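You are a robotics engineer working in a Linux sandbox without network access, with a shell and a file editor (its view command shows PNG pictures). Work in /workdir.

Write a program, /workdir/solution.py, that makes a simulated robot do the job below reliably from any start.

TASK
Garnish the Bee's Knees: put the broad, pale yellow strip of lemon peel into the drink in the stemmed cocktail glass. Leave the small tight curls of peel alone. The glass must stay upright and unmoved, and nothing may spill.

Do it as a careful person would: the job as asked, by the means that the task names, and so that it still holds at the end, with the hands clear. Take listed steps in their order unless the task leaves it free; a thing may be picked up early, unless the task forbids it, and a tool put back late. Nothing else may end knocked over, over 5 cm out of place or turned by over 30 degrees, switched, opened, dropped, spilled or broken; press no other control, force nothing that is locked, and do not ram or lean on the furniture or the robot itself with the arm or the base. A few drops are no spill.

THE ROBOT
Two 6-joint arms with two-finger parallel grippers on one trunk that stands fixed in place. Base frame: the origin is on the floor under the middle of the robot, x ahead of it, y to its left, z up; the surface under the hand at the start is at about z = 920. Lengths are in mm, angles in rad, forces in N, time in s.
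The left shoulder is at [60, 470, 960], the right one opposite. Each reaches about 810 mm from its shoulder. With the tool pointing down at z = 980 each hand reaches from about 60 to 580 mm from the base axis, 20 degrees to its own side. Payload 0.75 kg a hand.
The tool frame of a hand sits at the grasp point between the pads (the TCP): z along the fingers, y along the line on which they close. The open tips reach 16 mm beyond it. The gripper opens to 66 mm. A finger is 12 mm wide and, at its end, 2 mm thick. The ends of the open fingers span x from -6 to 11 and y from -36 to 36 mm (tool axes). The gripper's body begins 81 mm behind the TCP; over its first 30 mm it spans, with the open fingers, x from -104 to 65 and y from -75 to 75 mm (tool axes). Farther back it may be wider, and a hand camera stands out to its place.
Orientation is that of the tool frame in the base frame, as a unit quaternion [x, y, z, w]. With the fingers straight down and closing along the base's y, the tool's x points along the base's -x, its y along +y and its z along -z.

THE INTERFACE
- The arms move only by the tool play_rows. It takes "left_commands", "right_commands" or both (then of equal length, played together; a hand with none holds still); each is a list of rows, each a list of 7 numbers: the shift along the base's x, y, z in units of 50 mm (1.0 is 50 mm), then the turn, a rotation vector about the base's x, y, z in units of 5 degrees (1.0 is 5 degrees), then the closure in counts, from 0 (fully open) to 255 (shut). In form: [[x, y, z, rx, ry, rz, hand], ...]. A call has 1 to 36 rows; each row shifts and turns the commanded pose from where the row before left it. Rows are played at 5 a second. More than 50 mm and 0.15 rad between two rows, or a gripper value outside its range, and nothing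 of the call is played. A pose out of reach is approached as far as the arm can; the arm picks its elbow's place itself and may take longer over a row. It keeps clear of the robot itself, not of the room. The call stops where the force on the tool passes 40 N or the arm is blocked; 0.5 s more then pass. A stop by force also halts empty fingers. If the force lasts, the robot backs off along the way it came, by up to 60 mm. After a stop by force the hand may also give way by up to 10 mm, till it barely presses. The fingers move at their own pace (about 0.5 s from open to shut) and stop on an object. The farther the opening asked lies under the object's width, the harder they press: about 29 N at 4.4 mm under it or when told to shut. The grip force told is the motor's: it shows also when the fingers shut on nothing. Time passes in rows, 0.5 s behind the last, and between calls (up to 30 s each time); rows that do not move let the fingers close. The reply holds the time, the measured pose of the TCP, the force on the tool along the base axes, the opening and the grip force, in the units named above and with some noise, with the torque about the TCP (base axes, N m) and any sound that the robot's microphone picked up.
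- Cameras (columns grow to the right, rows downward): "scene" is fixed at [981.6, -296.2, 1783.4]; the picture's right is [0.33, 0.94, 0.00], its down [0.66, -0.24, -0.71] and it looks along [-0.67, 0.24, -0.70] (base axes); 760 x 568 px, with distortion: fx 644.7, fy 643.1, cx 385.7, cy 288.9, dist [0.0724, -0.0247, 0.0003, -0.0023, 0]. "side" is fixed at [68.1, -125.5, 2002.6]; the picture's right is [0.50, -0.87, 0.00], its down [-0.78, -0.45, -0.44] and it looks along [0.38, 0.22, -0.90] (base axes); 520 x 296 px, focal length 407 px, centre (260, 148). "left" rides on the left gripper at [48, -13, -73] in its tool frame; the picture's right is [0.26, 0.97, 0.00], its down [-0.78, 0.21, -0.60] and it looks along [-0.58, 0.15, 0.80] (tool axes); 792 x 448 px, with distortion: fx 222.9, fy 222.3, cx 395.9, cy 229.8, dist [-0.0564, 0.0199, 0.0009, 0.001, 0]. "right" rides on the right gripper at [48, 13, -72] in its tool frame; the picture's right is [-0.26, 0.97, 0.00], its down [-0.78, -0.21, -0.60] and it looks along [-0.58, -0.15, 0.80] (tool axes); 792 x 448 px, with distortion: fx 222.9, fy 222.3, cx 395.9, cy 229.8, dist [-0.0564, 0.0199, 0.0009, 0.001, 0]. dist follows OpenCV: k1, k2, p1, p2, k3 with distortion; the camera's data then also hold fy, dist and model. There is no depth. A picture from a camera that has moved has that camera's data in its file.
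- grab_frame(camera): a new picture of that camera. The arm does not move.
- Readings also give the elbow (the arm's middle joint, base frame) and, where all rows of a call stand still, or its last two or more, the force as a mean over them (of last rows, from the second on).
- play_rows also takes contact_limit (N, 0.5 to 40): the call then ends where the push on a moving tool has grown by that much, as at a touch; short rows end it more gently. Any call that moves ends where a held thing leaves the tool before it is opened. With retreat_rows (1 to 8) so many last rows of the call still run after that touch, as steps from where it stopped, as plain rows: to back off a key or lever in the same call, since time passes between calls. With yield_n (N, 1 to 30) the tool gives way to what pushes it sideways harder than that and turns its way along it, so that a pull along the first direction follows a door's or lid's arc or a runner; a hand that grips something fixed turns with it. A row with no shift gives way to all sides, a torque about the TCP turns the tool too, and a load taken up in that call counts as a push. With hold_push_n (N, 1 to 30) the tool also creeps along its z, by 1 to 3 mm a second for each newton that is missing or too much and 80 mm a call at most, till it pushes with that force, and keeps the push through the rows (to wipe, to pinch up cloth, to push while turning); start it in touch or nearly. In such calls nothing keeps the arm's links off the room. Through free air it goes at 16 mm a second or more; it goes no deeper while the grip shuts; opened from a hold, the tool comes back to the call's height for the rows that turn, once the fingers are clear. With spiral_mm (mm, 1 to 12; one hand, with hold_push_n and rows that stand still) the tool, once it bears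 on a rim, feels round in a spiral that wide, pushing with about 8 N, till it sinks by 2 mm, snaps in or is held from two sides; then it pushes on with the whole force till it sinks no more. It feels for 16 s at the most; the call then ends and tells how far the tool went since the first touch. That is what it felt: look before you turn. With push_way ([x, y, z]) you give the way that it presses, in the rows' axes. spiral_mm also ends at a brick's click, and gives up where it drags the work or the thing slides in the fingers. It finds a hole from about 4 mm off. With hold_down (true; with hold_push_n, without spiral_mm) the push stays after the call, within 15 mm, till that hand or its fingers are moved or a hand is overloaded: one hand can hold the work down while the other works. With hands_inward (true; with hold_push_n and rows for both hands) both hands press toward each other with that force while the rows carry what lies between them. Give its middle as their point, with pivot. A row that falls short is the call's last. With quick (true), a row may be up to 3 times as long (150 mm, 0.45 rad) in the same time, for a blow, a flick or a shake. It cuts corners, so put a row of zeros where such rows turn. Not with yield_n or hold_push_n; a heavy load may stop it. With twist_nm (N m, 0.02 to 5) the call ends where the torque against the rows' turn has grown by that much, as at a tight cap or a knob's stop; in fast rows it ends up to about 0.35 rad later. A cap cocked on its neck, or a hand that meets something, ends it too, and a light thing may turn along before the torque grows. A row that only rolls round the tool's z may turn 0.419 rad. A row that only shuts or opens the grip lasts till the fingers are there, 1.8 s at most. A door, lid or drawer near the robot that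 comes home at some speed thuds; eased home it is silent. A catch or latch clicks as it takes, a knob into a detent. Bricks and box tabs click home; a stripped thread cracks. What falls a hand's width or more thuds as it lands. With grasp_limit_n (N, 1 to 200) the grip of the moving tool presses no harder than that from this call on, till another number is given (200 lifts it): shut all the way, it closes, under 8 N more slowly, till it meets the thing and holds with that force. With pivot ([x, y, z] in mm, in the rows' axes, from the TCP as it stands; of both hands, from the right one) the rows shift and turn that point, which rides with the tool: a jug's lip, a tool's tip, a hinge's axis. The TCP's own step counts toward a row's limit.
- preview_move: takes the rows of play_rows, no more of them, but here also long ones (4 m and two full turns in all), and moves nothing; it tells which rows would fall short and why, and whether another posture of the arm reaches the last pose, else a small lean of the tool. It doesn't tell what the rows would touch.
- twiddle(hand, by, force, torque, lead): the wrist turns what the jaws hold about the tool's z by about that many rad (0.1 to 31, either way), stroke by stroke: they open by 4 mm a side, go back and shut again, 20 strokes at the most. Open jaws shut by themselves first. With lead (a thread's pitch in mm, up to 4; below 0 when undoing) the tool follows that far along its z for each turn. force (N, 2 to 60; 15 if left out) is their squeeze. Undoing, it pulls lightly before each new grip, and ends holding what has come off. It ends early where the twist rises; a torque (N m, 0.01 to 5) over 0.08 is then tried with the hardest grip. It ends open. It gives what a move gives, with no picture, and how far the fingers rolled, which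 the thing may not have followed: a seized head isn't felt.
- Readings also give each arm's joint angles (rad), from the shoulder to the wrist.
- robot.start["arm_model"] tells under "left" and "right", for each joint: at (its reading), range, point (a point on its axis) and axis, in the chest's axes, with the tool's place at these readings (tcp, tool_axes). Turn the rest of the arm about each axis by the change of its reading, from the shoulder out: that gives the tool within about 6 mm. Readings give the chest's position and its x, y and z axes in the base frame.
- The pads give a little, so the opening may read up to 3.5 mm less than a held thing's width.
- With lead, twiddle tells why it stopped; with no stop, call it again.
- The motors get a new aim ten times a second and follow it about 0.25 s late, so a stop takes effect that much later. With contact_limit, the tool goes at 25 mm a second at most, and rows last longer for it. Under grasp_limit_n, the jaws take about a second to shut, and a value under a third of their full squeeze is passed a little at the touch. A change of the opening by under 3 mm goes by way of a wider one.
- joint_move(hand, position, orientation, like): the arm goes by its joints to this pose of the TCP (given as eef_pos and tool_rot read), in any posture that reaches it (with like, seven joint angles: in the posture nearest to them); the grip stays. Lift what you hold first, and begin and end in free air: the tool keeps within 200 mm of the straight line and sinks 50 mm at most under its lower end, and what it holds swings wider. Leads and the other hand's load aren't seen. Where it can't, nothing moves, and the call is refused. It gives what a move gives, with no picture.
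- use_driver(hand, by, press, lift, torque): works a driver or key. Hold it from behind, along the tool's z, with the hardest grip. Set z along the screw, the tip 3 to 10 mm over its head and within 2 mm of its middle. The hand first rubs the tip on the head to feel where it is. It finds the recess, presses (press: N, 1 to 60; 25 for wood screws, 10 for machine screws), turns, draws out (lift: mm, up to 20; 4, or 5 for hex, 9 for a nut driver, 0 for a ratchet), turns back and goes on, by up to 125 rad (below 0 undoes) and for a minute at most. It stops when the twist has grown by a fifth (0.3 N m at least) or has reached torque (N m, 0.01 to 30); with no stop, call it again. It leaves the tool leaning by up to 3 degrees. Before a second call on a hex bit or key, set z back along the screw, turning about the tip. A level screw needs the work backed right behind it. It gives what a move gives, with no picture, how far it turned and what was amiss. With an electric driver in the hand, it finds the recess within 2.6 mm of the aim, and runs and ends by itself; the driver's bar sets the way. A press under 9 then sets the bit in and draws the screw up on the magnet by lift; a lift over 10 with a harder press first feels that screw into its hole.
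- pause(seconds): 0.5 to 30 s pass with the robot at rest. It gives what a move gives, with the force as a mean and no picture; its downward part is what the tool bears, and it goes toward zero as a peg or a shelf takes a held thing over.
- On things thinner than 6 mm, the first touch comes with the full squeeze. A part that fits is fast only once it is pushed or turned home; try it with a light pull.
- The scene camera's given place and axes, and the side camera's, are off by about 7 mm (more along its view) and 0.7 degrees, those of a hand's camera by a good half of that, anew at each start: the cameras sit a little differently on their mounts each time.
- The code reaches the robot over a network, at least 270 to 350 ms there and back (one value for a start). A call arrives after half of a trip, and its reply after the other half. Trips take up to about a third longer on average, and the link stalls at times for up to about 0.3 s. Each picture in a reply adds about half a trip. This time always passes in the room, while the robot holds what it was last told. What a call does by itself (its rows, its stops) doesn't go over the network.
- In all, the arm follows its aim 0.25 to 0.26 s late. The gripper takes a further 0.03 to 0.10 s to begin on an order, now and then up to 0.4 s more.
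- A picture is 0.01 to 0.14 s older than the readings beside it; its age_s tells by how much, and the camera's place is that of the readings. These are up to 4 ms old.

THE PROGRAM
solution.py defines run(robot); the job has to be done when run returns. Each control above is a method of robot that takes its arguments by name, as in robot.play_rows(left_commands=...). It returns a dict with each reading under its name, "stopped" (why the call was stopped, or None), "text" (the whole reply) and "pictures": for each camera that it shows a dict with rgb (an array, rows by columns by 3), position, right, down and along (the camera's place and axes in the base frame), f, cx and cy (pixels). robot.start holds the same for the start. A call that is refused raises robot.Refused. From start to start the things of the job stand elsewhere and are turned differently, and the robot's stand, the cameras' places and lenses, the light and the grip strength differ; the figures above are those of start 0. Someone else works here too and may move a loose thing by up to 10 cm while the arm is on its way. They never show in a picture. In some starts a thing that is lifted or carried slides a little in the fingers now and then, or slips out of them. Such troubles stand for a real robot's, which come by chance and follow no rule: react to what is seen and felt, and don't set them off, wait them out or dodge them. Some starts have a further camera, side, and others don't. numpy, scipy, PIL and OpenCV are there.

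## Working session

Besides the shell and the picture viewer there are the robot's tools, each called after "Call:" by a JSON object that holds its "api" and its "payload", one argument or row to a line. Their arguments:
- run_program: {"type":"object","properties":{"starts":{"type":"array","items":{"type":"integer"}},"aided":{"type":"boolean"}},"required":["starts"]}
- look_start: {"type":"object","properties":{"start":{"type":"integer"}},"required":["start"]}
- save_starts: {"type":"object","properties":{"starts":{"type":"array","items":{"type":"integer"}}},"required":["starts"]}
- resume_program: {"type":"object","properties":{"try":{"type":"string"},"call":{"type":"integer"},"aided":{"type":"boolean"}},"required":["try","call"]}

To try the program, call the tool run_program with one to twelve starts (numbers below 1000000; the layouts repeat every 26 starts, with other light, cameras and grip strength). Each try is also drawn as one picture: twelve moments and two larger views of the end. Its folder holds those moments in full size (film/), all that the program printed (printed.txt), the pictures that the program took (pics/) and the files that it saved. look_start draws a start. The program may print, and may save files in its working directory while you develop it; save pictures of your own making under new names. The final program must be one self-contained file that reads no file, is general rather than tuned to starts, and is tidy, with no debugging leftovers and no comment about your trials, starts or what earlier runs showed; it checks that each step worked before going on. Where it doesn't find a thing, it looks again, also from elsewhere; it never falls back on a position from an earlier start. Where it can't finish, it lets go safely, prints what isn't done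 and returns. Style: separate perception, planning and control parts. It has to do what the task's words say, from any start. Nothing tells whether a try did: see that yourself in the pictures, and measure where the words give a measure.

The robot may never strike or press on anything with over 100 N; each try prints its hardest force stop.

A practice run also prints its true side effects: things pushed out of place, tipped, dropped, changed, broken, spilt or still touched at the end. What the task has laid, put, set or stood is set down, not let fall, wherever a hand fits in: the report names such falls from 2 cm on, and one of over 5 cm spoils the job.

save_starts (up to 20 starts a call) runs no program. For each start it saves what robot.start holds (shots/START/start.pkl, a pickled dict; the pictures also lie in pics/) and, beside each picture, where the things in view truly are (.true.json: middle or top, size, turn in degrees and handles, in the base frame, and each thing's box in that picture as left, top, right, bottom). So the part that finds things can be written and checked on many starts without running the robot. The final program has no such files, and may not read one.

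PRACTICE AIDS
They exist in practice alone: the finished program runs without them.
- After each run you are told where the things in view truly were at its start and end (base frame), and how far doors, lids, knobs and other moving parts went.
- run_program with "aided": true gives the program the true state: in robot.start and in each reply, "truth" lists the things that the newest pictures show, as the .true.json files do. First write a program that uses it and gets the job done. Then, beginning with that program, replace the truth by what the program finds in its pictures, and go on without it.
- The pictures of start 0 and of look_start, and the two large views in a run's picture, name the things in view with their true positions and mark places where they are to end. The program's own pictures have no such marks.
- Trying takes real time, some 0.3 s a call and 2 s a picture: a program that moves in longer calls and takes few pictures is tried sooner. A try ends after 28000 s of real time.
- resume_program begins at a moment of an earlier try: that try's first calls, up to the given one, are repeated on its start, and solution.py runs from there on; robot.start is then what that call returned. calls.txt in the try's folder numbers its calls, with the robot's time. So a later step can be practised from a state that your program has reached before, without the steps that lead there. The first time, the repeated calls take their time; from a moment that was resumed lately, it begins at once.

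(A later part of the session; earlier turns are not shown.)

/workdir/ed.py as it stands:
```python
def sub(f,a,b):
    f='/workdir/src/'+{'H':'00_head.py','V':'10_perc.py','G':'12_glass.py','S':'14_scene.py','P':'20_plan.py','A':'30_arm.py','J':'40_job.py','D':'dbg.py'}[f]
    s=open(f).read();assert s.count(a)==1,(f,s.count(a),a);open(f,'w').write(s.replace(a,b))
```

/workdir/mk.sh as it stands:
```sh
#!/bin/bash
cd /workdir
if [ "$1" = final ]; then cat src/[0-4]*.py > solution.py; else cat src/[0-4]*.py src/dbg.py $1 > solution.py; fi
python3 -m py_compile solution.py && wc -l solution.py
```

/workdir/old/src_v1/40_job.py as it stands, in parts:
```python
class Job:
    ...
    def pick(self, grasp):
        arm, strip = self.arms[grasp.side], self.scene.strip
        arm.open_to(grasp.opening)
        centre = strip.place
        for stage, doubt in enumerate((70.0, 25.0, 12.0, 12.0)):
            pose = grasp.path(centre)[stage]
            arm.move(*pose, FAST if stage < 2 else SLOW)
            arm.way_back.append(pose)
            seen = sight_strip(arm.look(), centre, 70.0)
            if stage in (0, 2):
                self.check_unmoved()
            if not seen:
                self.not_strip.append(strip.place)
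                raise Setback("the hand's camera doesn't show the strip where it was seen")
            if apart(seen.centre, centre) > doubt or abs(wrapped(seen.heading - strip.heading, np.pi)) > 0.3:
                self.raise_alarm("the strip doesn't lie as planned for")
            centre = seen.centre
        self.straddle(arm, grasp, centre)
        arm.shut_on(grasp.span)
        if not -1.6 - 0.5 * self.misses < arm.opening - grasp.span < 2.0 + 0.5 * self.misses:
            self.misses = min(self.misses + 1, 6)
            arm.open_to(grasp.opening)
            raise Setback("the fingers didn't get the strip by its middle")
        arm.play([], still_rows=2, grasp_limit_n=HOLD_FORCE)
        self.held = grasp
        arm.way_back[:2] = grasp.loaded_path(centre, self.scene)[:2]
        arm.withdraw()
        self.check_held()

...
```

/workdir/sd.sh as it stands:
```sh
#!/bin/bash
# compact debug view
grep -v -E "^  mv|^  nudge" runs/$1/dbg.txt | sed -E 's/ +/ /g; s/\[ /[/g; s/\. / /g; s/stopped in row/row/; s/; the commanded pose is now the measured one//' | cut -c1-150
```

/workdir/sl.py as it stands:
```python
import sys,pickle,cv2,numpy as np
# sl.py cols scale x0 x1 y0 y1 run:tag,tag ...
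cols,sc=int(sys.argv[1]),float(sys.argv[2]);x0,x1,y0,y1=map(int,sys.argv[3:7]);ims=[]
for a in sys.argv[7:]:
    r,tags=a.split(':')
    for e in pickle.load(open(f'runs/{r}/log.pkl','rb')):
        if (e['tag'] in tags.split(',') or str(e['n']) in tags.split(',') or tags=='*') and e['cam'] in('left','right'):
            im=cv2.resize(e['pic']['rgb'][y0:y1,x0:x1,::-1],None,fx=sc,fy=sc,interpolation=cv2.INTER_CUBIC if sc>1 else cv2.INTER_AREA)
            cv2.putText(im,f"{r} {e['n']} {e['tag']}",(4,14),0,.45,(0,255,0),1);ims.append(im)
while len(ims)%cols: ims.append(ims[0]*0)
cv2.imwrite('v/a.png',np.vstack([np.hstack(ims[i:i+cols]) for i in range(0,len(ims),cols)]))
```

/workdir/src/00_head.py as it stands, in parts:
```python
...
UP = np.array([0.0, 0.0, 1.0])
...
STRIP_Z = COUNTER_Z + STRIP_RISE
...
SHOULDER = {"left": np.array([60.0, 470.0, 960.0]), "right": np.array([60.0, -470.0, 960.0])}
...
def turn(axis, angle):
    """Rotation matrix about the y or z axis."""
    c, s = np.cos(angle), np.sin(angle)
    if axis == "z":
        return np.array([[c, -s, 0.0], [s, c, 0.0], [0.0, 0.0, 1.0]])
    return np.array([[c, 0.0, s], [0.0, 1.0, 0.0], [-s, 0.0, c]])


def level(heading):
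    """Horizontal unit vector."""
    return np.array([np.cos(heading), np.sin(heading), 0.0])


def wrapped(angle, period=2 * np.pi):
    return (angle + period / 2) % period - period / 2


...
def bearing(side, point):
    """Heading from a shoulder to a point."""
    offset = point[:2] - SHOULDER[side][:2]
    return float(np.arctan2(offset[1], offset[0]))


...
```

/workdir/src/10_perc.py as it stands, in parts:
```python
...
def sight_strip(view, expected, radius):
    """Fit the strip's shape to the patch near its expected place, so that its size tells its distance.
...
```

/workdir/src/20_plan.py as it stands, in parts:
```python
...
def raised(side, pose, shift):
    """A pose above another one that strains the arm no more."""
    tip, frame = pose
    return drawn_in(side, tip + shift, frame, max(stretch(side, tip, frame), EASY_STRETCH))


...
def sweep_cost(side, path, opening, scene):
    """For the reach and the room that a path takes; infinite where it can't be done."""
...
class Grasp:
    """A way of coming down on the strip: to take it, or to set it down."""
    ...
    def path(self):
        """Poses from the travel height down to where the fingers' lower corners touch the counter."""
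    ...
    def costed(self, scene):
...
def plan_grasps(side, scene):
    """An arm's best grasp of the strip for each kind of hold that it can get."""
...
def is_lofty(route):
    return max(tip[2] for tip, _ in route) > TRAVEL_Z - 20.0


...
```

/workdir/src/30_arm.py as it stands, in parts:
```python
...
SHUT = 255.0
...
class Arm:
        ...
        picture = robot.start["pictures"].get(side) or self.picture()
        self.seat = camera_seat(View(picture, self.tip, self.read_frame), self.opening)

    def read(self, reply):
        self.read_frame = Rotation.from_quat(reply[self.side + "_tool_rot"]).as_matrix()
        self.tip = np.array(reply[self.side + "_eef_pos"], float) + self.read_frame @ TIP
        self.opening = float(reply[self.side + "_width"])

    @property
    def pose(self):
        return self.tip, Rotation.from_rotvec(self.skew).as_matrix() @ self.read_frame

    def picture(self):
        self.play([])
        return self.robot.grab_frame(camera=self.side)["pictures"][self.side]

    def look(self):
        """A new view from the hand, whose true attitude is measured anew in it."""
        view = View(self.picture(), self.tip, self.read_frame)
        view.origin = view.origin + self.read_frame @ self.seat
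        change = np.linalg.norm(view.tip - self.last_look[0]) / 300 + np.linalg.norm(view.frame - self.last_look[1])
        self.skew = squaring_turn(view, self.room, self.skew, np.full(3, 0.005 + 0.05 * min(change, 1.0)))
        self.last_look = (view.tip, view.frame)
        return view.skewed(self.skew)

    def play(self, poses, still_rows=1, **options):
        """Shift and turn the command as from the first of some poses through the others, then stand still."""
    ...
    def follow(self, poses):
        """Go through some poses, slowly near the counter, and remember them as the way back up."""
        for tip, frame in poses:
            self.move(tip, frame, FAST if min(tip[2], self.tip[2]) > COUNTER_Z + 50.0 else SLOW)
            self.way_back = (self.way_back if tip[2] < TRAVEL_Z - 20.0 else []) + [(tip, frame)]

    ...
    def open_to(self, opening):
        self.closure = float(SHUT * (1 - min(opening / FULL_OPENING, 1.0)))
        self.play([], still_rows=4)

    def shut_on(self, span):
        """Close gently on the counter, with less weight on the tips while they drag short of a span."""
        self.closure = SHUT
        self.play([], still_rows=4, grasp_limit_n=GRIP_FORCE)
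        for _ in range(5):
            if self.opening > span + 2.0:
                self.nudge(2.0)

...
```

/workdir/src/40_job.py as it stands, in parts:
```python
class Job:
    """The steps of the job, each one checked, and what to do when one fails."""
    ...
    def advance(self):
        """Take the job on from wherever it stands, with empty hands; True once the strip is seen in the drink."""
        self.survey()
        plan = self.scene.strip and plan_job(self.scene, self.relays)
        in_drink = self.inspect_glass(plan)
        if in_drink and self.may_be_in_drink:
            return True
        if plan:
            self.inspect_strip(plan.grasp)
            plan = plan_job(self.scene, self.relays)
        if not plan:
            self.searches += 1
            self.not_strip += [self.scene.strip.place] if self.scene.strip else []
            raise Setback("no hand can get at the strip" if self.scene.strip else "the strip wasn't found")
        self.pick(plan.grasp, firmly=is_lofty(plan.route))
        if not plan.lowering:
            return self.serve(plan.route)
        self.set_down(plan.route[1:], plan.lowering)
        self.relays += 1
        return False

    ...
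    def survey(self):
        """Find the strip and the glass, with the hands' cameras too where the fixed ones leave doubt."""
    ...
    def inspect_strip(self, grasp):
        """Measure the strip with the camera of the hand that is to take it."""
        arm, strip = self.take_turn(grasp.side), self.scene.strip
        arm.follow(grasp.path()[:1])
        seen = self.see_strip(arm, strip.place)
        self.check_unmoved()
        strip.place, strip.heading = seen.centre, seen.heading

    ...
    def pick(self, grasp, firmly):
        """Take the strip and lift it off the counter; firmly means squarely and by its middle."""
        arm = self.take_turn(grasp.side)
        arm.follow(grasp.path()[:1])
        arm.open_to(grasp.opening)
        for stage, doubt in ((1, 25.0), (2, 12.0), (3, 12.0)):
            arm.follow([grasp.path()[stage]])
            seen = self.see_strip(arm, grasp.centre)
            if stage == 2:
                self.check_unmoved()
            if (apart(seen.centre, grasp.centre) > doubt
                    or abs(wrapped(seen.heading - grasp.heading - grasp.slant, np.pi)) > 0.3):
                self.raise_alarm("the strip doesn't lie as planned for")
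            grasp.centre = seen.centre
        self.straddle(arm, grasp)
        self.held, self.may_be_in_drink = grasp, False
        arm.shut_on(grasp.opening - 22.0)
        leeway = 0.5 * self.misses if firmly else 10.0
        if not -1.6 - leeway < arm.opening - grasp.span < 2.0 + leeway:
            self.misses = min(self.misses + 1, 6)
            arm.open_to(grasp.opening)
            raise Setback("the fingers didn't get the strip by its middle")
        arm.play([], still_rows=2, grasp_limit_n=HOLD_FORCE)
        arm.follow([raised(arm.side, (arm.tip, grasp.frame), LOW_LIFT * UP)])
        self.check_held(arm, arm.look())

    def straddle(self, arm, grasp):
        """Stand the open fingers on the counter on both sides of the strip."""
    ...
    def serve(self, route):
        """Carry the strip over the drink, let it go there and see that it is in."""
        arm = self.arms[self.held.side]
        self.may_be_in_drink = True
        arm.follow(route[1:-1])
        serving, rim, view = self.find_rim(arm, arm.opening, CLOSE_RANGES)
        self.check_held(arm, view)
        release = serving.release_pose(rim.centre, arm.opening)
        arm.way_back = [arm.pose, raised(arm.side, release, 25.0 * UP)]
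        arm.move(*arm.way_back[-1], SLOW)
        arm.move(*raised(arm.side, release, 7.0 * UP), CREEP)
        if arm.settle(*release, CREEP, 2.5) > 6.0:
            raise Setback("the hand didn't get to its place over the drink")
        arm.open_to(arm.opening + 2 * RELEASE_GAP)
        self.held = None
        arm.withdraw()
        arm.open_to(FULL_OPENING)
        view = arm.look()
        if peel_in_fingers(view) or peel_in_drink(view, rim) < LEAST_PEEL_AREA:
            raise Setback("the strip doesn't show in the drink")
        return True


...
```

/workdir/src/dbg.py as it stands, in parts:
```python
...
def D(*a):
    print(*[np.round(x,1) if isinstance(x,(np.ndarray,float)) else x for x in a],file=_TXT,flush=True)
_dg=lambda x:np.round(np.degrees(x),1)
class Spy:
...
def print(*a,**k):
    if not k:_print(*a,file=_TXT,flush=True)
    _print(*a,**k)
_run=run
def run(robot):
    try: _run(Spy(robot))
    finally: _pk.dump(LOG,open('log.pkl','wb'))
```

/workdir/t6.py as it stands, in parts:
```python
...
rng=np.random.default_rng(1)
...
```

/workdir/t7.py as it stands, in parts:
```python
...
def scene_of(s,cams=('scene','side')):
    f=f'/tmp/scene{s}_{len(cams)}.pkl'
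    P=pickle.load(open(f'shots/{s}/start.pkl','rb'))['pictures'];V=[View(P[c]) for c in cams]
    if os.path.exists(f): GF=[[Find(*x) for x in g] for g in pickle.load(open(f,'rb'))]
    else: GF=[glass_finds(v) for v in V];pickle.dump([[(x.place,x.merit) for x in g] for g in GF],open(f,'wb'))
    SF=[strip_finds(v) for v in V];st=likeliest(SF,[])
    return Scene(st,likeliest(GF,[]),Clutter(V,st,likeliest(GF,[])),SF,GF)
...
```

```bash
cd /workdir && python3 - <<'E'
from ed import *
sub('P','''    @property
    def opening(self):
        return (32.0 if self.hold == "askew" else self.span) + 22.0
''','''    @property
    def extent(self):
        """Of the strip between the fingers before that."""
        return 32.0 if self.hold == "askew" else self.span

    @property
    def opening(self):
        return self.extent + 22.0
''')
sub('J','arm.shut_on(grasp.opening - 22.0)','arm.shut_on(grasp.extent)')
sub('J','''        self.held, self.may_be_in_drink = grasp, False
''','''        self.held = grasp
''')
sub('J','''        self.pick(plan.grasp, firmly=is_lofty(plan.route))
''','''        self.pick(plan.grasp, firmly=is_lofty(plan.route))
        self.may_be_in_drink = is_lofty(plan.route)
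''')
sub('J','''        self.may_be_in_drink = True
        arm.follow(route[1:-1])''','''        arm.follow(route[1:-1])''')
sub('D','''    try: _run(Spy(robot))
''','''    spy=Spy(robot)
    if robot.start['time_s']>0:
        st=dict(robot.start);st['pictures']={}
        for c in('scene','side','left','right'):
            try: st['pictures'][c]=robot.grab_frame(camera=c)['pictures'][c]
            except robot.Refused: pass
        for k in SHOULDER: D('resume',k,st[k+'_joint angles']);st[k+'_joint angles']=[0,-.337,0,1.585,0,1.9,0]
        spy.start=st
        _i=Job.__init__
        def _i2(s,r): _i(s,r);s.may_be_in_drink=True
        Job.__init__=_i2
    try: _run(spy)
''')
E
./mk.sh
```

```text
1464 solution.py
```

Call:
{"api": "run_program", "payload": {
  "starts": [3,9,10,12],
  "aided": true
}}

```text
start 3: the program ran to its end; ended at 213 s after 105 calls; force stops 0; side effects: none; picture: runs/025_start3/film.png
truly, at the start (base frame, mm): broad lemon twist middle [334.0, 151.0, 924.0], turned 180.0 degrees; cocktail glass middle [573.0, -114.0, 979.0], turned 133.0 degrees; lemon wedge middle [373.0, -498.0, 940.0]; lemon half middle [455.0, -455.0, 951.0], turned -90.0 degrees; cutting board middle [430.0, -500.0, 926.0], turned -90.0 degrees; lemon half middle [465.0, -540.0, 951.0], turned -50.0 degrees; cocktail strainer middle [425.0, 630.0, 925.0], turned 110.0 degrees; lemon twist middle [401.0, -264.0, 932.0], turned -79.0 degrees; jigger middle [565.0, 485.0, 978.0], turned -90.0 degrees; lemon twist middle [433.0, -267.0, 932.0], turned -90.0 degrees; lemon twist middle [417.0, -252.0, 932.0], turned -89.0 degrees; garnish dish middle [432.0, -260.0, 929.0], turned -90.0 degrees; coaster middle [360.0, -780.0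, 923.0], turned -85.0 degrees; shaker lid middle [705.0, 465.0, 1097.0], turned -90.0 degrees; small funnel middle [565.0, -710.0, 964.0], turned -90.0 degrees; empty swing-top bottle stopper middle [705.0, -595.0, 1113.0], turned to -0.0 degrees (shut 0.0, open 180.0)
truly, at the end (base frame, mm): broad lemon twist middle [570.0, -114.0, 997.0], turned 37.0 degrees; cocktail glass middle [573.0, -114.0, 979.0], turned 133.0 degrees; lemon wedge middle [373.0, -498.0, 940.0]; lemon half middle [455.0, -455.0, 951.0], turned -90.0 degrees; cutting board middle [430.0, -500.0, 926.0], turned -90.0 degrees; lemon half middle [465.0, -540.0, 951.0], turned -50.0 degrees; cocktail strainer middle [425.0, 630.0, 925.0], turned 110.0 degrees; lemon twist middle [401.0, -264.0, 932.0], turned -79.0 degrees; lemon twist middle [433.0, -267.0, 932.0], turned -90.0 degrees; jigger middle [565.0, 485.0, 978.0], turned -90.0 degrees; lemon twist middle [417.0, -252.0, 932.0], turned -89.0 degrees; garnish dish middle [432.0, -260.0, 929.0], turned -90.0 degrees; coaster middle [360.0, -780.0, 923.0], turned -85.0 degrees; small funnel middle [565.0, -710.0, 964.0], turned -90.0 degrees; empty swing-top bottle stopper middle [705.0, -595.0, 1113.0], turned to -0.0 degrees (shut 0.0, open 180.0); empty swing-top bottle bail middle [705.0, -595.0, 1093.0], turned to -0.0 degrees (shut 0.0, open 170.0)
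truly, parts that move: empty swing-top bottle stopper turns from 0 (shut) to 180 (open) degrees: -0 at the start, -0 to -0 on the way, -0 at the end; lemon juice bottle stopper turns from 0 (shut) to 180 (open) degrees: -157.3 at the start, -157.3 to -157.3 on the way, -157.3 at the end; lemon juice bottle bail turns from 0 (shut) to 170 (open) degrees: 168.1 at the start, 168.1 to 168.1 on the way, 168.1 at the end; lemon juice bottle lever turns from 0 (shut) to 135 (open) degrees: 24.3 at the start, 24.3 to 24.3 on the way, 24.3 at the end; honey syrup bottle stopper turns from 0 (shut) to 180 (open) degrees: -63.8 at the start, -63.8 to -63.8 on the way, -63.8 at the end; honey syrup bottle bail turns from 0 (shut) to 170 (open) degrees: 160.2 at the start, 160.2 to 160.2 on the way, 160.2 at the end; honey syrup bottle lever turns from 0 (shut) to 135 (open) degrees: 25 at the start, 25 to 25 on the way, 25 at the end; empty swing-top bottle bail turns from 0 (shut) to 170 (open) degrees: -0 at the start, -0 to -0 on the way, -0 at the end
Done: the strip of peel is in the drink.

start 9: the program ran to its end; ended at 237 s after 99 calls; force stops 0; side effects: none; picture: runs/025_start9/film.png
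truly, at the start (base frame, mm): broad lemon twist middle [563.0, 223.0, 924.0], turned 79.0 degrees; cocktail glass middle [571.0, 3.0, 979.0], turned 17.0 degrees; lemon wedge middle [373.0, -398.0, 940.0]; lemon half middle [465.0, -440.0, 951.0], turned -50.0 degrees; cutting board middle [430.0, -400.0, 926.0], turned -90.0 degrees; lemon half middle [455.0, -355.0, 951.0], turned -90.0 degrees; coaster middle [360.0, -680.0, 923.0], turned -85.0 degrees; small funnel middle [565.0, -610.0, 964.0], turned -90.0 degrees; gin bottle cap middle [670.0, 245.0, 1218.0], turned -120.0 degrees; empty swing-top bottle stopper middle [705.0, -495.0, 1113.0], turned to -0.0 degrees (shut 0.0, open 180.0); empty swing-top bottle bail middle [705.0, -495.0, 1093.0], turned to -0.0 degrees (shut 0.0, open 170.0); empty swing-top bottle lever middle [712.0, -495.0, 1068.0], turned to -0.0 degrees (shut 0.0, open 135.0); lemon twist middle [506.0, -164.0, 932.0], turned -79.0 degrees; empty swing-top bottle middle [705.0, -495.0, 1014.0], turned 90.0 degrees; gin bottle middle [670.0, 245.0, 1072.0], turned -120.0 degrees; lemon twist middle [538.0, -167.0, 932.0], turned -90.0 degrees
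truly, at the end (base frame, mm): cocktail glass middle [571.0, 3.0, 979.0], turned 17.0 degrees; lemon wedge middle [373.0, -398.0, 940.0]; lemon half middle [465.0, -440.0, 951.0], turned -50.0 degrees; cutting board middle [430.0, -400.0, 926.0], turned -90.0 degrees; lemon half middle [455.0, -355.0, 951.0], turned -90.0 degrees; coaster middle [360.0, -680.0, 923.0], turned -85.0 degrees; jigger middle [565.0, 585.0, 978.0], turned -90.0 degrees; small funnel middle [565.0, -610.0, 964.0], turned -90.0 degrees; honey syrup bottle stopper middle [677.0, 375.0, 1034.0], turned to -63.8 degrees (shut 0.0, open 180.0); empty swing-top bottle stopper middle [705.0, -495.0, 1113.0], turned to -0.0 degrees (shut 0.0, open 180.0); empty swing-top bottle bail middle [705.0, -495.0, 1093.0], turned to -0.0 degrees (shut 0.0, open 170.0); honey syrup bottle lever middle [691.0, 353.0, 1072.0], turned to 25.0 degrees (shut 0.0, open 135.0); empty swing-top bottle lever middle [712.0, -495.0, 1068.0], turned to -0.0 degrees (shut 0.0, open 135.0); lemon twist middle [506.0, -164.0, 932.0], turned -79.0 degrees; gin bottle cap middle [670.0, 245.0, 1218.0], turned -120.0 degrees; empty swing-top bottle middle [705.0, -495.0, 1014.0], turned 90.0 degrees
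truly, parts that move: empty swing-top bottle stopper turns from 0 (shut) to 180 (open) degrees: -0 at the start, -0 to -0 on the way, -0 at the end; empty swing-top bottle bail turns from 0 (shut) to 170 (open) degrees: -0 at the start, -0 to -0 on the way, -0 at the end; empty swing-top bottle lever turns from 0 (shut) to 135 (open) degrees: -0 at the start, -0 to -0 on the way, -0 at the end; honey syrup bottle stopper turns from 0 (shut) to 180 (open) degrees: -63.8 at the start, -63.8 to -63.8 on the way, -63.8 at the end; honey syrup bottle bail turns from 0 (shut) to 170 (open) degrees: 160.2 at the start, 160.2 to 160.2 on the way, 160.2 at the end; honey syrup bottle lever turns from 0 (shut) to 135 (open) degrees: 25 at the start, 25 to 25 on the way, 25 at the end; lemon juice bottle stopper turns from 0 (shut) to 180 (open) degrees: -157.3 at the start, -157.3 to -157.3 on the way, -157.3 at the end; lemon juice bottle lever turns from 0 (shut) to 135 (open) degrees: 24.3 at the start, 24.3 to 24.3 on the way, 24.3 at the end
Looking again, as the left arm stopped (stopped in row 3 (left hand): the held thing left the tool; the commanded pose is now the measured one).
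Done: the strip of peel is in the drink.

start 10: the program ran to its end; ended at 201 s after 95 calls; force stops 0; side effects: none; picture: runs/025_start10/film.png
truly, at the start (base frame, mm): broad lemon twist middle [485.0, 204.0, 924.0], turned -66.0 degrees; cocktail glass middle [456.0, 107.0, 979.0], turned 146.0 degrees; lemon wedge middle [423.0, -448.0, 940.0]; cutting board middle [480.0, -450.0, 926.0], turned -90.0 degrees; lemon half middle [505.0, -405.0, 951.0], turned -90.0 degrees; lemon half middle [515.0, -490.0, 951.0], turned -50.0 degrees; lemon twist middle [355.0, -214.0, 932.0], turned -79.0 degrees; lemon twist middle [387.0, -217.0, 932.0], turned -90.0 degrees; lemon twist middle [371.0, -202.0, 932.0], turned -89.0 degrees; garnish dish middle [386.0, -210.0, 929.0], turned -90.0 degrees; coaster middle [410.0, -730.0, 923.0], turned -85.0 degrees; small funnel middle [615.0, -660.0, 964.0], turned -90.0 degrees; lemon middle [596.0, -244.0, 953.0]; lemon dish middle [581.0, -220.0, 939.0], turned -90.0 degrees; lemon middle [573.0, -195.0, 951.0]; gin bottle cap middle [720.0, 195.0, 1218.0], turned -120.0 degrees
truly, at the end (base frame, mm): broad lemon twist middle [454.0, 111.0, 997.0], turned 61.0 degrees; cocktail glass middle [456.0, 107.0, 979.0], turned 146.0 degrees; lemon wedge middle [423.0, -448.0, 940.0]; cutting board middle [480.0, -450.0, 926.0], turned -90.0 degrees; lemon half middle [505.0, -405.0, 951.0], turned -90.0 degrees; lemon half middle [515.0, -490.0, 951.0], turned -50.0 degrees; lemon twist middle [355.0, -214.0, 932.0], turned -79.0 degrees; cocktail strainer middle [475.0, 680.0, 925.0], turned 110.0 degrees; lemon twist middle [387.0, -217.0, 932.0], turned -90.0 degrees; lemon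 twist middle [371.0, -202.0, 932.0], turned -89.0 degrees; garnish dish middle [386.0, -210.0, 929.0], turned -90.0 degrees; coaster middle [410.0, -730.0, 923.0], turned -85.0 degrees; jigger middle [615.0, 535.0, 978.0], turned -90.0 degrees; small funnel middle [615.0, -660.0, 964.0], turned -90.0 degrees; lemon middle [596.0, -244.0, 953.0]; lemon dish middle [581.0, -220.0, 939.0], turned -90.0 degrees
truly, parts that move: honey syrup bottle lever turns from 0 (shut) to 135 (open) degrees: 25 at the start, 25 to 25 on the way, 25 at the end; honey syrup bottle bail turns from 0 (shut) to 170 (open) degrees: 160.2 at the start, 160.2 to 160.2 on the way, 160.2 at the end; honey syrup bottle stopper turns from 0 (shut) to 180 (open) degrees: -63.8 at the start, -63.8 to -63.8 on the way, -63.8 at the end; lemon juice bottle lever turns from 0 (shut) to 135 (open) degrees: 24.3 at the start, 24.3 to 24.3 on the way, 24.3 at the end; lemon juice bottle stopper turns from 0 (shut) to 180 (open) degrees: -157.3 at the start, -157.3 to -157.3 on the way, -157.3 at the end; lemon juice bottle bail turns from 0 (shut) to 170 (open) degrees: 168.1 at the start, 168.1 to 168.1 on the way, 168.1 at the end
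Looking again, as the left arm stopped (stopped in row 4 (left hand): the held thing left the tool; the commanded pose is now the measured one).
Done: the strip of peel is in the drink.

start 12: the program ran to its end; ended at 236 s after 104 calls; force stops 0; side effects: none; picture: runs/025_start12/film.png
truly, at the start (base frame, mm): broad lemon twist middle [480.0, 328.0, 924.0], turned -127.0 degrees; cocktail glass middle [594.0, -48.0, 979.0], turned 146.0 degrees; lemon wedge middle [373.0, -448.0, 940.0]; cutting board middle [430.0, -450.0, 926.0], turned -90.0 degrees; lemon half middle [465.0, -490.0, 951.0], turned -50.0 degrees; lemon half middle [455.0, -405.0, 951.0], turned -90.0 degrees; coaster middle [360.0, -730.0, 923.0], turned -85.0 degrees; lemon twist middle [403.0, -214.0, 932.0], turned -79.0 degrees; lemon twist middle [435.0, -217.0, 932.0], turned -90.0 degrees; lemon twist middle [419.0, -202.0, 932.0], turned -89.0 degrees; garnish dish middle [434.0, -210.0, 929.0], turned -90.0 degrees; small funnel middle [565.0, -660.0, 964.0], turned -90.0 degrees; gin bottle cap middle [670.0, 195.0, 1218.0], turned -120.0 degrees; empty swing-top bottle stopper middle [705.0, -545.0, 1113.0], turned to -0.0 degrees (shut 0.0, open 180.0); empty swing-top bottle bail middle [705.0, -545.0, 1093.0], turned to -0.0 degrees (shut 0.0, open 170.0); empty swing-top bottle lever middle [712.0, -545.0, 1068.0], turned to -0.0 degrees (shut 0.0, open 135.0)
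truly, at the end (base frame, mm): broad lemon twist middle [596.0, -45.0, 997.0], turned 40.0 degrees; cocktail glass middle [594.0, -48.0, 979.0], turned 146.0 degrees; lemon wedge middle [373.0, -448.0, 940.0]; cutting board middle [430.0, -450.0, 926.0], turned -90.0 degrees; lemon half middle [465.0, -490.0, 951.0], turned -50.0 degrees; lemon half middle [455.0, -405.0, 951.0], turned -90.0 degrees; cocktail strainer middle [425.0, 680.0, 925.0], turned 110.0 degrees; jigger middle [565.0, 535.0, 978.0], turned -90.0 degrees; coaster middle [360.0, -730.0, 923.0], turned -85.0 degrees; lemon twist middle [403.0, -214.0, 932.0], turned -79.0 degrees; lemon twist middle [435.0, -217.0, 932.0], turned -90.0 degrees; lemon twist middle [419.0, -202.0, 932.0], turned -89.0 degrees; garnish dish middle [434.0, -210.0, 929.0], turned -90.0 degrees; small funnel middle [565.0, -660.0, 964.0], turned -90.0 degrees; empty swing-top bottle stopper middle [705.0, -545.0, 1113.0], turned to -0.0 degrees (shut 0.0, open 180.0); empty swing-top bottle bail middle [705.0, -545.0, 1093.0], turned to -0.0 degrees (shut 0.0, open 170.0)
truly, parts that move: empty swing-top bottle stopper turns from 0 (shut) to 180 (open) degrees: -0 at the start, -0 to -0 on the way, -0 at the end; empty swing-top bottle bail turns from 0 (shut) to 170 (open) degrees: -0 at the start, -0 to -0 on the way, -0 at the end; empty swing-top bottle lever turns from 0 (shut) to 135 (open) degrees: -0 at the start, -0 to -0 on the way, -0 at the end; honey syrup bottle stopper turns from 0 (shut) to 180 (open) degrees: -63.8 at the start, -63.8 to -63.8 on the way, -63.8 at the end; honey syrup bottle lever turns from 0 (shut) to 135 (open) degrees: 25 at the start, 25 to 25 on the way, 25 at the end; honey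 syrup bottle bail turns from 0 (shut) to 170 (open) degrees: 160.2 at the start, 160.2 to 160.2 on the way, 160.2 at the end; lemon juice bottle lever turns from 0 (shut) to 135 (open) degrees: 24.3 at the start, 24.3 to 24.3 on the way, 24.3 at the end; lemon juice bottle bail turns from 0 (shut) to 170 (open) degrees: 168.1 at the start, 168.1 to 168.1 on the way, 168.1 at the end
Done: the strip of peel is in the drink.
```

```bash
cd /workdir && for r in 025_start9 025_start10; do echo "== $r"; ./sd.sh $r; done
```

```text
== 025_start9
PLAN [560 221 924.] 18.5 [568 0 1038.] 0.73 C10.3 l h-89 t10 s-10 c4.1 gl77 n3 
 rim [578.4 16.5 1029.4] [-0 -0.1] 0.61 top ['7:0.58', '14:0.50']
 rim [579.5 16.5 1031.9] [-0.4 0.3] 0.69 top ['5:0.66', '11:0.58']
 rim [581.5 13.6 1029.9] [-0 -0.3] 0.71 top ['17:0.56', '19:0.49']
 SERVE left tilt 52.5
 drink 0.0
 see [0.9 4.1 6.2] tip [61.1 63.3 -159.3] roll -2.1 h 79 0.10
PLAN [561 225 930.] 18.5 [582 14 1030.] 0.73 C9.9 l h59 t30 s20 c4.2 gl70 n5 
 see [0.1 4.1 -12.4] tip [37.8 -26.7 -84.4] roll -1.7 h 78 0.06
 see [-0.4 1.2 -0.7] tip [-5.5 -12.5 -39.2] roll 0.5 h 78 0.06
 see [-0.1 0.4 0.1] tip [-4.2 -5.7 -16.6] roll 0.5 h 78 0.06
 touch 33 err [-0.3 -0.1 -0.3] F [-21.7 12.9 1.7]
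 DOWN [-0.1 0.8 -0.2] tip [-3.6 0.2 1.9] roll -0.4 h 78 0.07
 TRUE 36 twist [567.0, 227.0, 924.0]
 shut 36 20.2
 !! 38 ['row 3 (left hand): the held thing left the tool']
Looking again, as the left arm stopped (row 3 (left hand): the held thing left the tool).
PLAN [563 228 924.] 18.5 [568 -0 1038.] 0.72 C6.9 l h54 t35 s10 c2.1 gl72 n3 
 held 49 [377.6 135.2] 0.0
 rim [578.4 15.4 1028.1] [-0.2 -0.3] 0.58 top ['6:0.53', '18:0.47']
 held 52 [370 152.9] 0.0
 rim [579.9 16.4 1031.9] [-0.3 0.6] 0.68 NOT TOP ['6:0.68', '13:0.55']
 held 55 [369.5 155.1] 0.0
 rim [581.9 13.3 1029.6] [0.2 0.2] 0.72 top ['6:0.68', '13:0.57']
 SERVE left tilt 52.5
 drink 0.0
 held 58 [328.3 193.5] 0.0
 see [0.7 7.9 -5.9] tip [109.8 -79.5 -175.8] roll -0.0 h 62 0.11
PLAN [564 235 918.] 18.5 [582 13 1030.] 0.72 C7.3 l h52 t20 s10 c2.3 gl92 n5 
 see [-0.8 -0.7 1.9] tip [25.8 -28.5 -77.8] roll 0.2 h 61 0.08
 see [-0 0.2 -0.1] tip [-1.7 -14.1 -36.6] roll 0.6 h 62 0.08
 see [-0.1 0.7 -0.3] tip [-5 -4.8 -17.9] roll -0.3 h 62 0.07
 touch 76 err [-0.8 0.8 -0.1] F [-23 14.1 -1.7]
 DOWN [0.1 0.6 -0.3] tip [-4 -0.9 2.6] roll 0.1 h 62 0.07
 shut 79 21.1
 held 83 [395.7 187.9] 21.4
 held 89 [387.9 179.8] 21.4
 rim [582 14.2 1028.5] [0 0.2] 0.70 top ['13:0.50', '31:0.40']
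 SERVE left tilt 52.5
 TRUE 93 twist [575.0, -3.0, 997.0]
 drink 2114.0
Done: the strip of peel is in the drink.
== 025_start10
PLAN [478 212 924.] 16.2 [449 114 1038.] 0.73 C10.2 l h-66 t35 s0 c6.4 gl33 n3 
 rim [455.9 109 1038.2] [0.3 0.1] 0.86 top ['9:0.73', '5:0.72']
 rim [455.7 107.8 1037.7] [0.9 -0.5] 0.97 top ['22:0.46', '27:0.42']
 rim [455.1 107.5 1037.4] [0.7 -0.5] 0.95 top ['147:0.29', '136:0.28']
 SERVE left tilt 27.5
 drink 9.0
 see [4 -7.9 -4.3] tip [132.9 1.7 -164.3] roll 0.7 h -66 0.13
PLAN [482 205 920.] 16.2 [455 107 1037.] 0.73 C8.0 l h-47 t35 s-20 c5.6 gl25 n3 
 see [0 -0.9 4.8] tip [47.2 -0 -63.2] roll -0.3 h -66 0.08
 see [-0.5 -1.3 -0.3] tip [-4 -0.9 -39.7] roll 0.1 h -66 0.06
 see [-0.3 -0.5 -0.3] tip [-5.5 -0.9 -18.7] roll -0.1 h -66 0.08
 touch 33 err [1 -0.1 -1.2] F [-4.5 4 5.4]
 DOWN [-0.5 -1 0.8] tip [-4.8 -1.6 2.5] roll 0.1 h -67 0.07
 TRUE 36 twist [507.0, 200.0, 924.0]
 !! 36 ['row 4 (left hand): the held thing left the tool']
Looking again, as the left arm stopped (row 4 (left hand): the held thing left the tool).
PLAN [499 208 924.] 15.5 [449 114 1038.] 0.73 C19.6 l h20 t0 s-10 c9.0 gl14 n5 
 held 47 [323 201.6] 0.0
 rim [455.9 108.5 1038.4] [0.3 -0.3] 0.83 top ['8:0.71', '5:0.70']
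 held 50 [416.5 166 ] 0.0
 rim [455.8 108 1037.6] [0.5 -0.2] 0.97 top ['145:0.26', '138:0.23']
 held 53 [407 180.] 0.0
 rim [455.4 107.8 1038.4] [0.5 -0 ] 0.93 top ['133:0.29', '127:0.25']
 SERVE left tilt 27.5
 drink 4.0
 held 56 [343.2 149.9] 0.0
 see [7.7 -8.1 -0.5] tip [49.1 -52.3 -166 ] roll -0.1 h 11 0.13
PLAN [506 200 924.] 15.5 [455 108 1038.] 0.73 C22.6 l h-88 t35 s-80 c6.7 gl35 n3 
 see [-4.2 -0.6 -3.7] tip [45 -5.7 -72.1] roll 0.1 h 10 0.08
 see [0.1 -0.6 0 ] tip [-4.7 0 -42.1] roll 0.0 h 11 0.07
 see [-0.5 -0.1 0.3] tip [-4.6 -0.1 -15.4] roll -0.3 h 10 0.07
 touch 74 err [1.2 -0.4 -1.4] F [-5.3 3.2 6.5]
 DOWN [-0.1 -0.3 0.9] tip [-4.6 -1.1 2.6] roll -0.5 h 9 0.10
 shut 77 37.8
 held 81 [402.5 182.9] 38.4
 held 85 [401.9 182.6] 38.4
 rim [455.1 107.4 1037.7] [0.5 0.1] 0.87 top ['148:0.29', '135:0.29']
 SERVE left tilt 27.5
 TRUE 89 twist [454.0, 111.0, 997.0]
 drink 3570.0
Done: the strip of peel is in the drink.
```

View /workdir/runs/025_start9/film.png

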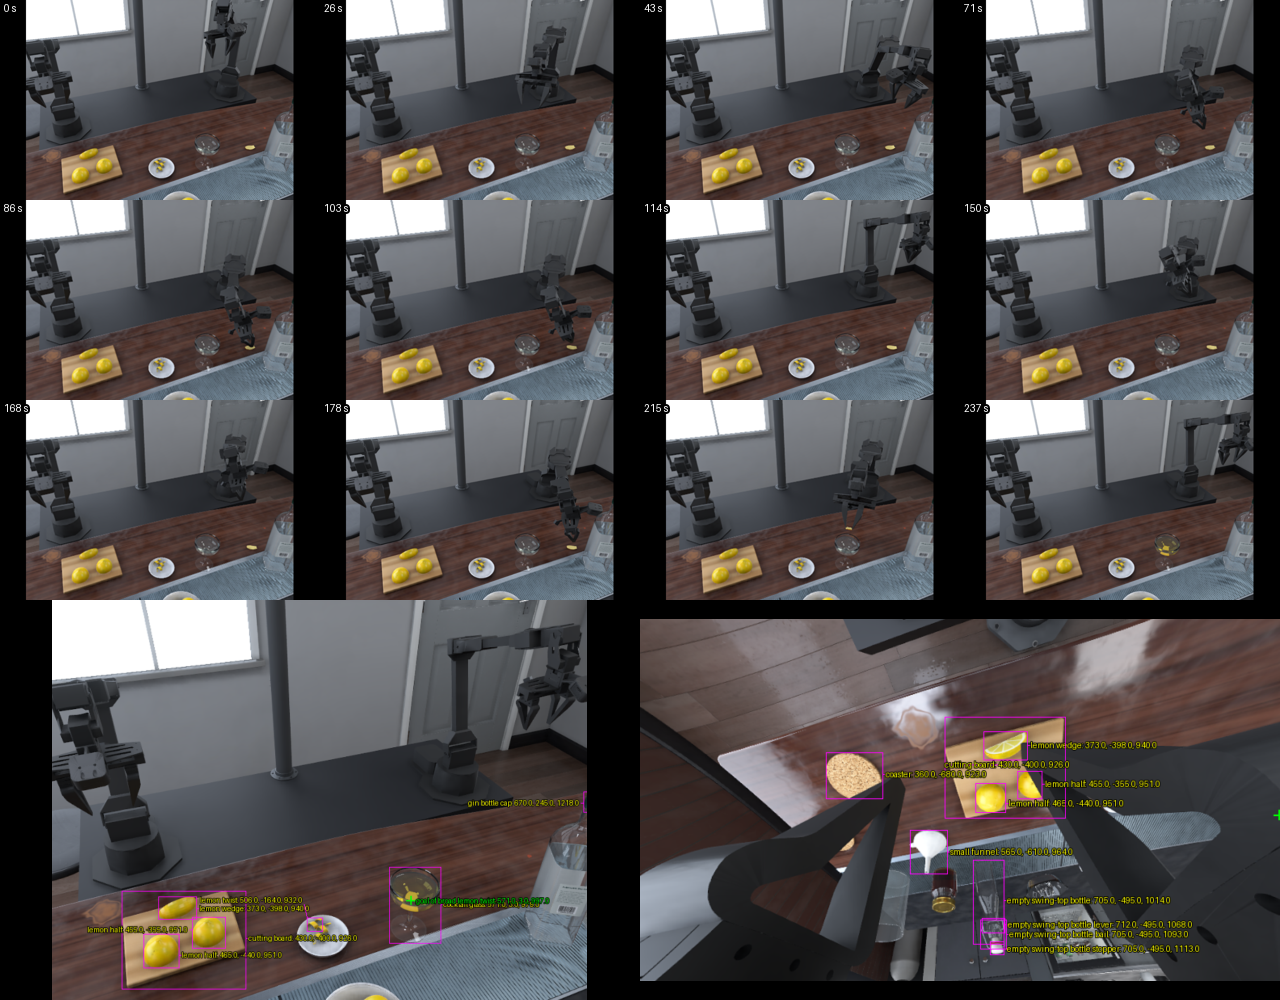

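```bash
cd /workdir && grep -A14 "touch 33" runs/025_start9/dbg.txt | cut -c1-140; grep -A6 "touch 33" runs/025_start10/dbg.txt | cut -c1-140; python3 sl.py 3 2 290 500 100 260 025_start9:straddle 025_start10:straddle 025_start9:pick 025_start10:81; grep -h -E "PICK|PLAN| shut" runs/0{20,25}_*/dbg.txt | cut -c1-130 | head -0
```

```text
 touch 33 err [-0.3 -0.1 -0.3] F [-21.7  12.9   1.7]
 DOWN [-0.1  0.8 -0.2] tip [-3.6  0.2  1.9] roll -0.4 h 78 0.07
   TRUE 36 twist [567.0, 227.0, 924.0]
 shut 36 20.2
   !! 38 ['stopped in row 3 (left hand): the held thing left the tool; the commanded pose is now the measured one']
Looking again, as the left arm stopped (stopped in row 3 (left hand): the held thing left the tool; the commanded pose is now the measured o
  mv 40 l [559 237 933] err [0.3 0.9 3.6] F 27 st 573 w 0.0
  mv 41 l [553 240 958] err [ 1.8 -1.7  0.1] F 8 st 574 w 0.0
  mv 42 l [ 518  213 1002] err [ 0.1 -0.6  0.3] F 10 st 580 w 0.0
  mv 43 l [ 445  204 1088] err [-0.  -0.7  1.8] F 6 st 580 w 0.0
  mv 44 l [ 300  470 1140] err [0.7 0.7 5.9] F 9 st 465 w 0.0
PLAN [563. 228. 924.] 18.5 [ 568.   -0. 1038.] 0.72 C6.9 l h54 t35 s10 c2.1 gl72 n3 
  mv 47 l [ 500   63 1128] err [-2.8  1.5 -3.8] F 21 st 535 w 0.0
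 held 49 [377.6 135.2] 0.0
 rim [ 578.4   15.4 1028.1] [-0.2 -0.3] 0.58 top ['6:0.53', '18:0.47']
 touch 33 err [ 1.  -0.1 -1.2] F [-4.5  4.   5.4]
 DOWN [-0.5 -1.   0.8] tip [-4.8 -1.6  2.5] roll 0.1 h -67 0.07
   TRUE 36 twist [507.0, 200.0, 924.0]
   !! 36 ['stopped in row 4 (left hand): the held thing left the tool; the commanded pose is now the measured one']
Looking again, as the left arm stopped (stopped in row 4 (left hand): the held thing left the tool; the commanded pose is now the measured o
  mv 38 l [484 199 941] err [0.6 0.6 3.7] F 11 st 419 w 0.0
  mv 39 l [485 200 965] err [ 0.3  0.  -0.7] F 10 st 429 w 0.0
```

View /workdir/v/a.png

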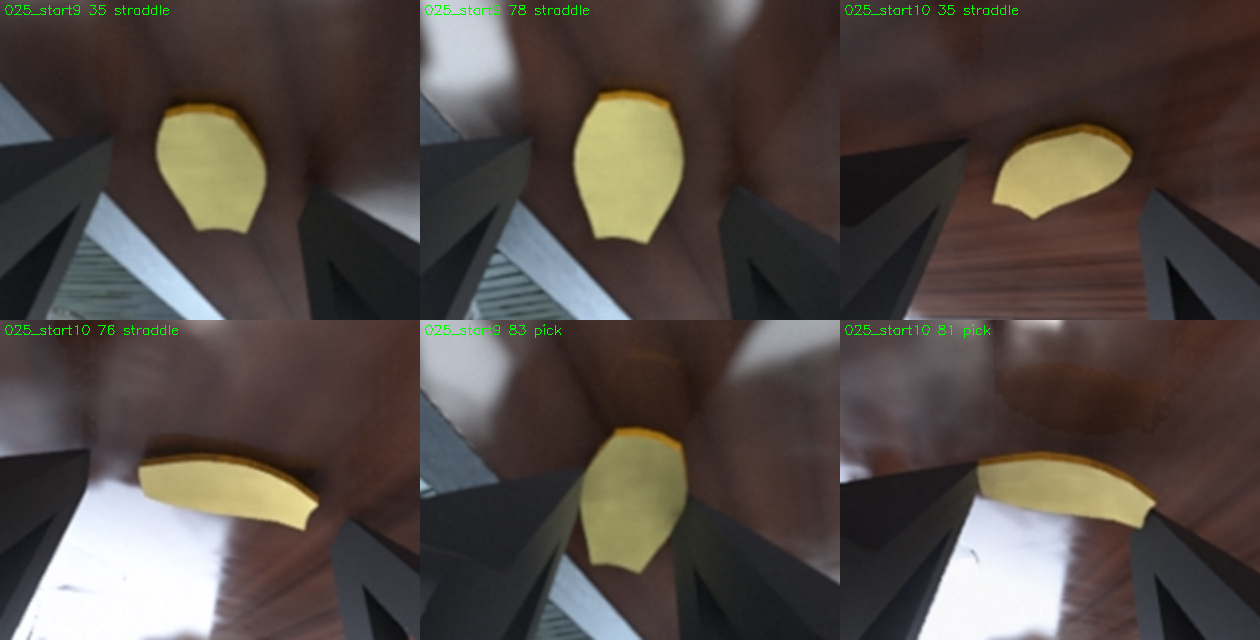

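```bash
cd /workdir && cat > t15.py <<'E'
from t7 import *
def job(a):
    s,r,k=a;rng=np.random.default_rng(k*100+s+r*1000);sc=scene_of(s)
    p=sc.glass.place+r*level(rng.uniform(0,6.28));p[2]=STRIP_Z;h=rng.uniform(0,3.14)
    best={}
    for side in SHOULDER:
        for sl in range(-80,91,10):
            for half in(0,1):
                hd=wrapped(h-np.radians(sl)+half*np.pi)
                if abs(wrapped(hd-bearing(side,p)))>np.radians(115):continue
                for t in(0,10,20,30,35,40,45):
                    g=Grasp(side,p,hd,np.radians(t),np.radians(sl))
                    c=sweep_cost(side,g.path(),g.opening,sc);best[abs(sl)]=min(best.get(abs(sl),np.inf),c)
    return s,r,best
if __name__=='__main__':
    R=mp.Pool(2).map(job,[(s,r,k) for s in range(13) for r in(42,60,80,110) for k in range(4)])
    for r in(42,60,80,110):
        o=[r]
        for S in((0,10),(0,10,80,90),(0,10,20,80,90),(0,10,20,30,80,90),(0,10,20,30,40,80,90),range(0,91,10)):
            o.append(np.mean([min(b[2].get(k,np.inf) for k in S)<25 for b in R if b[1]==r]).round(2))
        print(*o)
E
OMP_NUM_THREADS=1 timeout 550 python3 t15.py
```

```text
42 0.04 0.15 0.21 0.38 0.38 0.46
60 0.29 0.65 0.65 0.67 0.67 0.69
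80 0.5 0.62 0.69 0.71 0.75 0.75
110 0.56 0.77 0.79 0.83 0.83 0.92
```

```bash
cd /workdir && cat > exp13.py <<'E'

def _run(robot):
    J=Job(robot);J.survey();J.scene.strip.place[2]=STRIP_Z
    arm=J.arms['left'];g=plan_grasps('left',J.scene)[0];J.inspect_strip(g);st=J.scene.strip
    c,ax=st.place,st.heading
    for sl,t,mode in [(20,35,'pos'),(-30,35,'pos'),(40,35,'pos'),(-50,35,'pos'),(30,45,'pos'),(-40,15,'pos'),(40,35,'step'),(-50,35,'step'),(30,35,'soft'),(-20,35,'soft')]:
        hd=bearing('left',c)+wrapped(ax-np.radians(sl)-bearing('left',c),np.pi)
        g=Grasp('left',c,hd,np.radians(t),np.radians(sl))
        if not np.isfinite(g.costed(J.scene).cost): print('skip',sl,t);continue
        try:
            arm.follow([g.path()[2]]);arm.open_to(54)
            for k in(2,3):
                arm.follow([g.path()[k]]);g.centre=sight_strip(arm.look(),g.centre,70).centre
            J.straddle(arm,g);c0=g.centre
            arm.play([],grasp_limit_n=7.0 if mode!='soft' else 4.0)
            if mode=='pos': arm.open_to(22.5)
            elif mode=='step':
                for w in(32,28.5,25.3,22): arm.open_to(w)
            else: arm.closure=SHUT;arm.play([],still_rows=4)
            w=arm.opening;arm.open_to(54)
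            arm.follow([raised('left',(arm.tip,g.frame),42*UP)])
            s=sight_strip(arm.look(),c0,90)
            print('RES',sl,t,mode,'w',w,'slant now',_dg(wrapped(s.heading-hd,np.pi)),'shift',(turn('z',-hd)@(s.centre-c0)).round(1))
            c,ax=s.centre,s.heading
        except Setback as e:
            print('RES',sl,t,mode,e);arm.open_to(54);arm.follow([raised('left',(arm.tip,g.frame),60*UP)]);s=sight_strip(arm.look(),c,120);c,ax=s.centre,s.heading
E
./mk.sh exp13.py
```

```text
1490 solution.py
```

Call:
{"api": "run_program", "payload": {
  "starts": [12],
  "aided": true
}}

```text
start 12: the program ran to its end; ended at 355 s after 203 calls; force stops 0; side effects: none; picture: runs/026_start12/film.png
truly, at the start (base frame, mm): broad lemon twist middle [480.0, 328.0, 924.0], turned -127.0 degrees; cocktail glass middle [594.0, -48.0, 979.0], turned 146.0 degrees; lemon wedge middle [373.0, -448.0, 940.0]; cutting board middle [430.0, -450.0, 926.0], turned -90.0 degrees; lemon half middle [465.0, -490.0, 951.0], turned -50.0 degrees; lemon half middle [455.0, -405.0, 951.0], turned -90.0 degrees; coaster middle [360.0, -730.0, 923.0], turned -85.0 degrees; lemon twist middle [403.0, -214.0, 932.0], turned -79.0 degrees; lemon twist middle [435.0, -217.0, 932.0], turned -90.0 degrees; lemon twist middle [419.0, -202.0, 932.0], turned -89.0 degrees; garnish dish middle [434.0, -210.0, 929.0], turned -90.0 degrees; small funnel middle [565.0, -660.0, 964.0], turned -90.0 degrees; gin bottle cap middle [670.0, 195.0, 1218.0], turned -120.0 degrees; empty swing-top bottle stopper middle [705.0, -545.0, 1113.0], turned to -0.0 degrees (shut 0.0, open 180.0); empty swing-top bottle bail middle [705.0, -545.0, 1093.0], turned to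 -0.0 degrees (shut 0.0, open 170.0); empty swing-top bottle lever middle [712.0, -545.0, 1068.0], turned to -0.0 degrees (shut 0.0, open 135.0)
truly, at the end (base frame, mm): broad lemon twist middle [491.0, 320.0, 924.0], turned -88.0 degrees; cocktail glass middle [594.0, -48.0, 979.0], turned 146.0 degrees; honey syrup bottle stopper middle [677.0, 325.0, 1034.0], turned to -63.8 degrees (shut 0.0, open 180.0); honey syrup bottle bail middle [684.0, 313.0, 1050.0], turned to 160.2 degrees (shut 0.0, open 170.0); honey syrup bottle middle [698.0, 292.0, 1014.0], turned -103.0 degrees; honey syrup bottle lever middle [691.0, 303.0, 1072.0], turned to 25.0 degrees (shut 0.0, open 135.0); jigger middle [565.0, 535.0, 978.0], turned -90.0 degrees; gin bottle middle [670.0, 195.0, 1072.0], turned -120.0 degrees; lemon wedge middle [373.0, -448.0, 940.0]; lemon juice bottle middle [730.0, 356.0, 1014.0], turned -80.0 degrees; lemon juice bottle stopper middle [729.0, 320.0, 1029.0], turned to -157.3 degrees (shut 0.0, open 180.0); lemon juice bottle bail middle [729.0, 333.0, 1047.0], turned to 168.1 degrees (shut 0.0, open 170.0); lemon juice bottle lever middle [729.0, 342.0, 1072.0], turned to 24.3 degrees (shut 0.0, open 135.0); cutting board middle [430.0, -450.0, 926.0], turned -90.0 degrees; lemon half middle [465.0, -490.0, 951.0], turned -50.0 degrees; lemon half middle [455.0, -405.0, 951.0], turned -90.0 degrees
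truly, parts that move: empty swing-top bottle stopper turns from 0 (shut) to 180 (open) degrees: -0 at the start, -0 to -0 on the way, -0 at the end; empty swing-top bottle bail turns from 0 (shut) to 170 (open) degrees: -0 at the start, -0 to -0 on the way, -0 at the end; empty swing-top bottle lever turns from 0 (shut) to 135 (open) degrees: -0 at the start, -0 to -0 on the way, -0 at the end; honey syrup bottle stopper turns from 0 (shut) to 180 (open) degrees: -63.8 at the start, -63.8 to -63.8 on the way, -63.8 at the end; honey syrup bottle bail turns from 0 (shut) to 170 (open) degrees: 160.2 at the start, 160.2 to 160.2 on the way, 160.2 at the end; honey syrup bottle lever turns from 0 (shut) to 135 (open) degrees: 25 at the start, 25 to 25 on the way, 25 at the end; lemon juice bottle lever turns from 0 (shut) to 135 (open) degrees: 24.3 at the start, 24.3 to 24.3 on the way, 24.3 at the end; lemon juice bottle bail turns from 0 (shut) to 170 (open) degrees: 168.1 at the start, 168.1 to 168.1 on the way, 168.1 at the end
RES 20 35 pos w 23.0 slant now 4.9 shift [3.2 1.1 0.7]
RES -30 35 pos w 26.6 slant now -16.5 shift [1.6 2.1 1. ]
RES 40 35 pos w 23.0 slant now 14.2 shift [ 3.1 -2.4  1. ]
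RES -50 35 pos w 22.7 slant now -16.8 shift [-3.2  0.5  1. ]
RES 30 45 pos w 22.7 slant now -3.9 shift [5.8 0.9 1.1]
RES -40 15 pos w 23.4 slant now -14.1 shift [1.8 1.6 0.7]
RES 40 35 step w 23.0 slant now 10.1 shift [ 2.8 -3.4  1. ]
RES -50 35 step w 22.0 slant now 4.1 shift [3.4 1.5 0.9]
RES 30 35 soft w 52.2 slant now 29.5 shift [1.1 1.2 0.8]
RES -20 35 soft w 21.6 slant now -3.4 shift [3.4 0.9 0.6]
```

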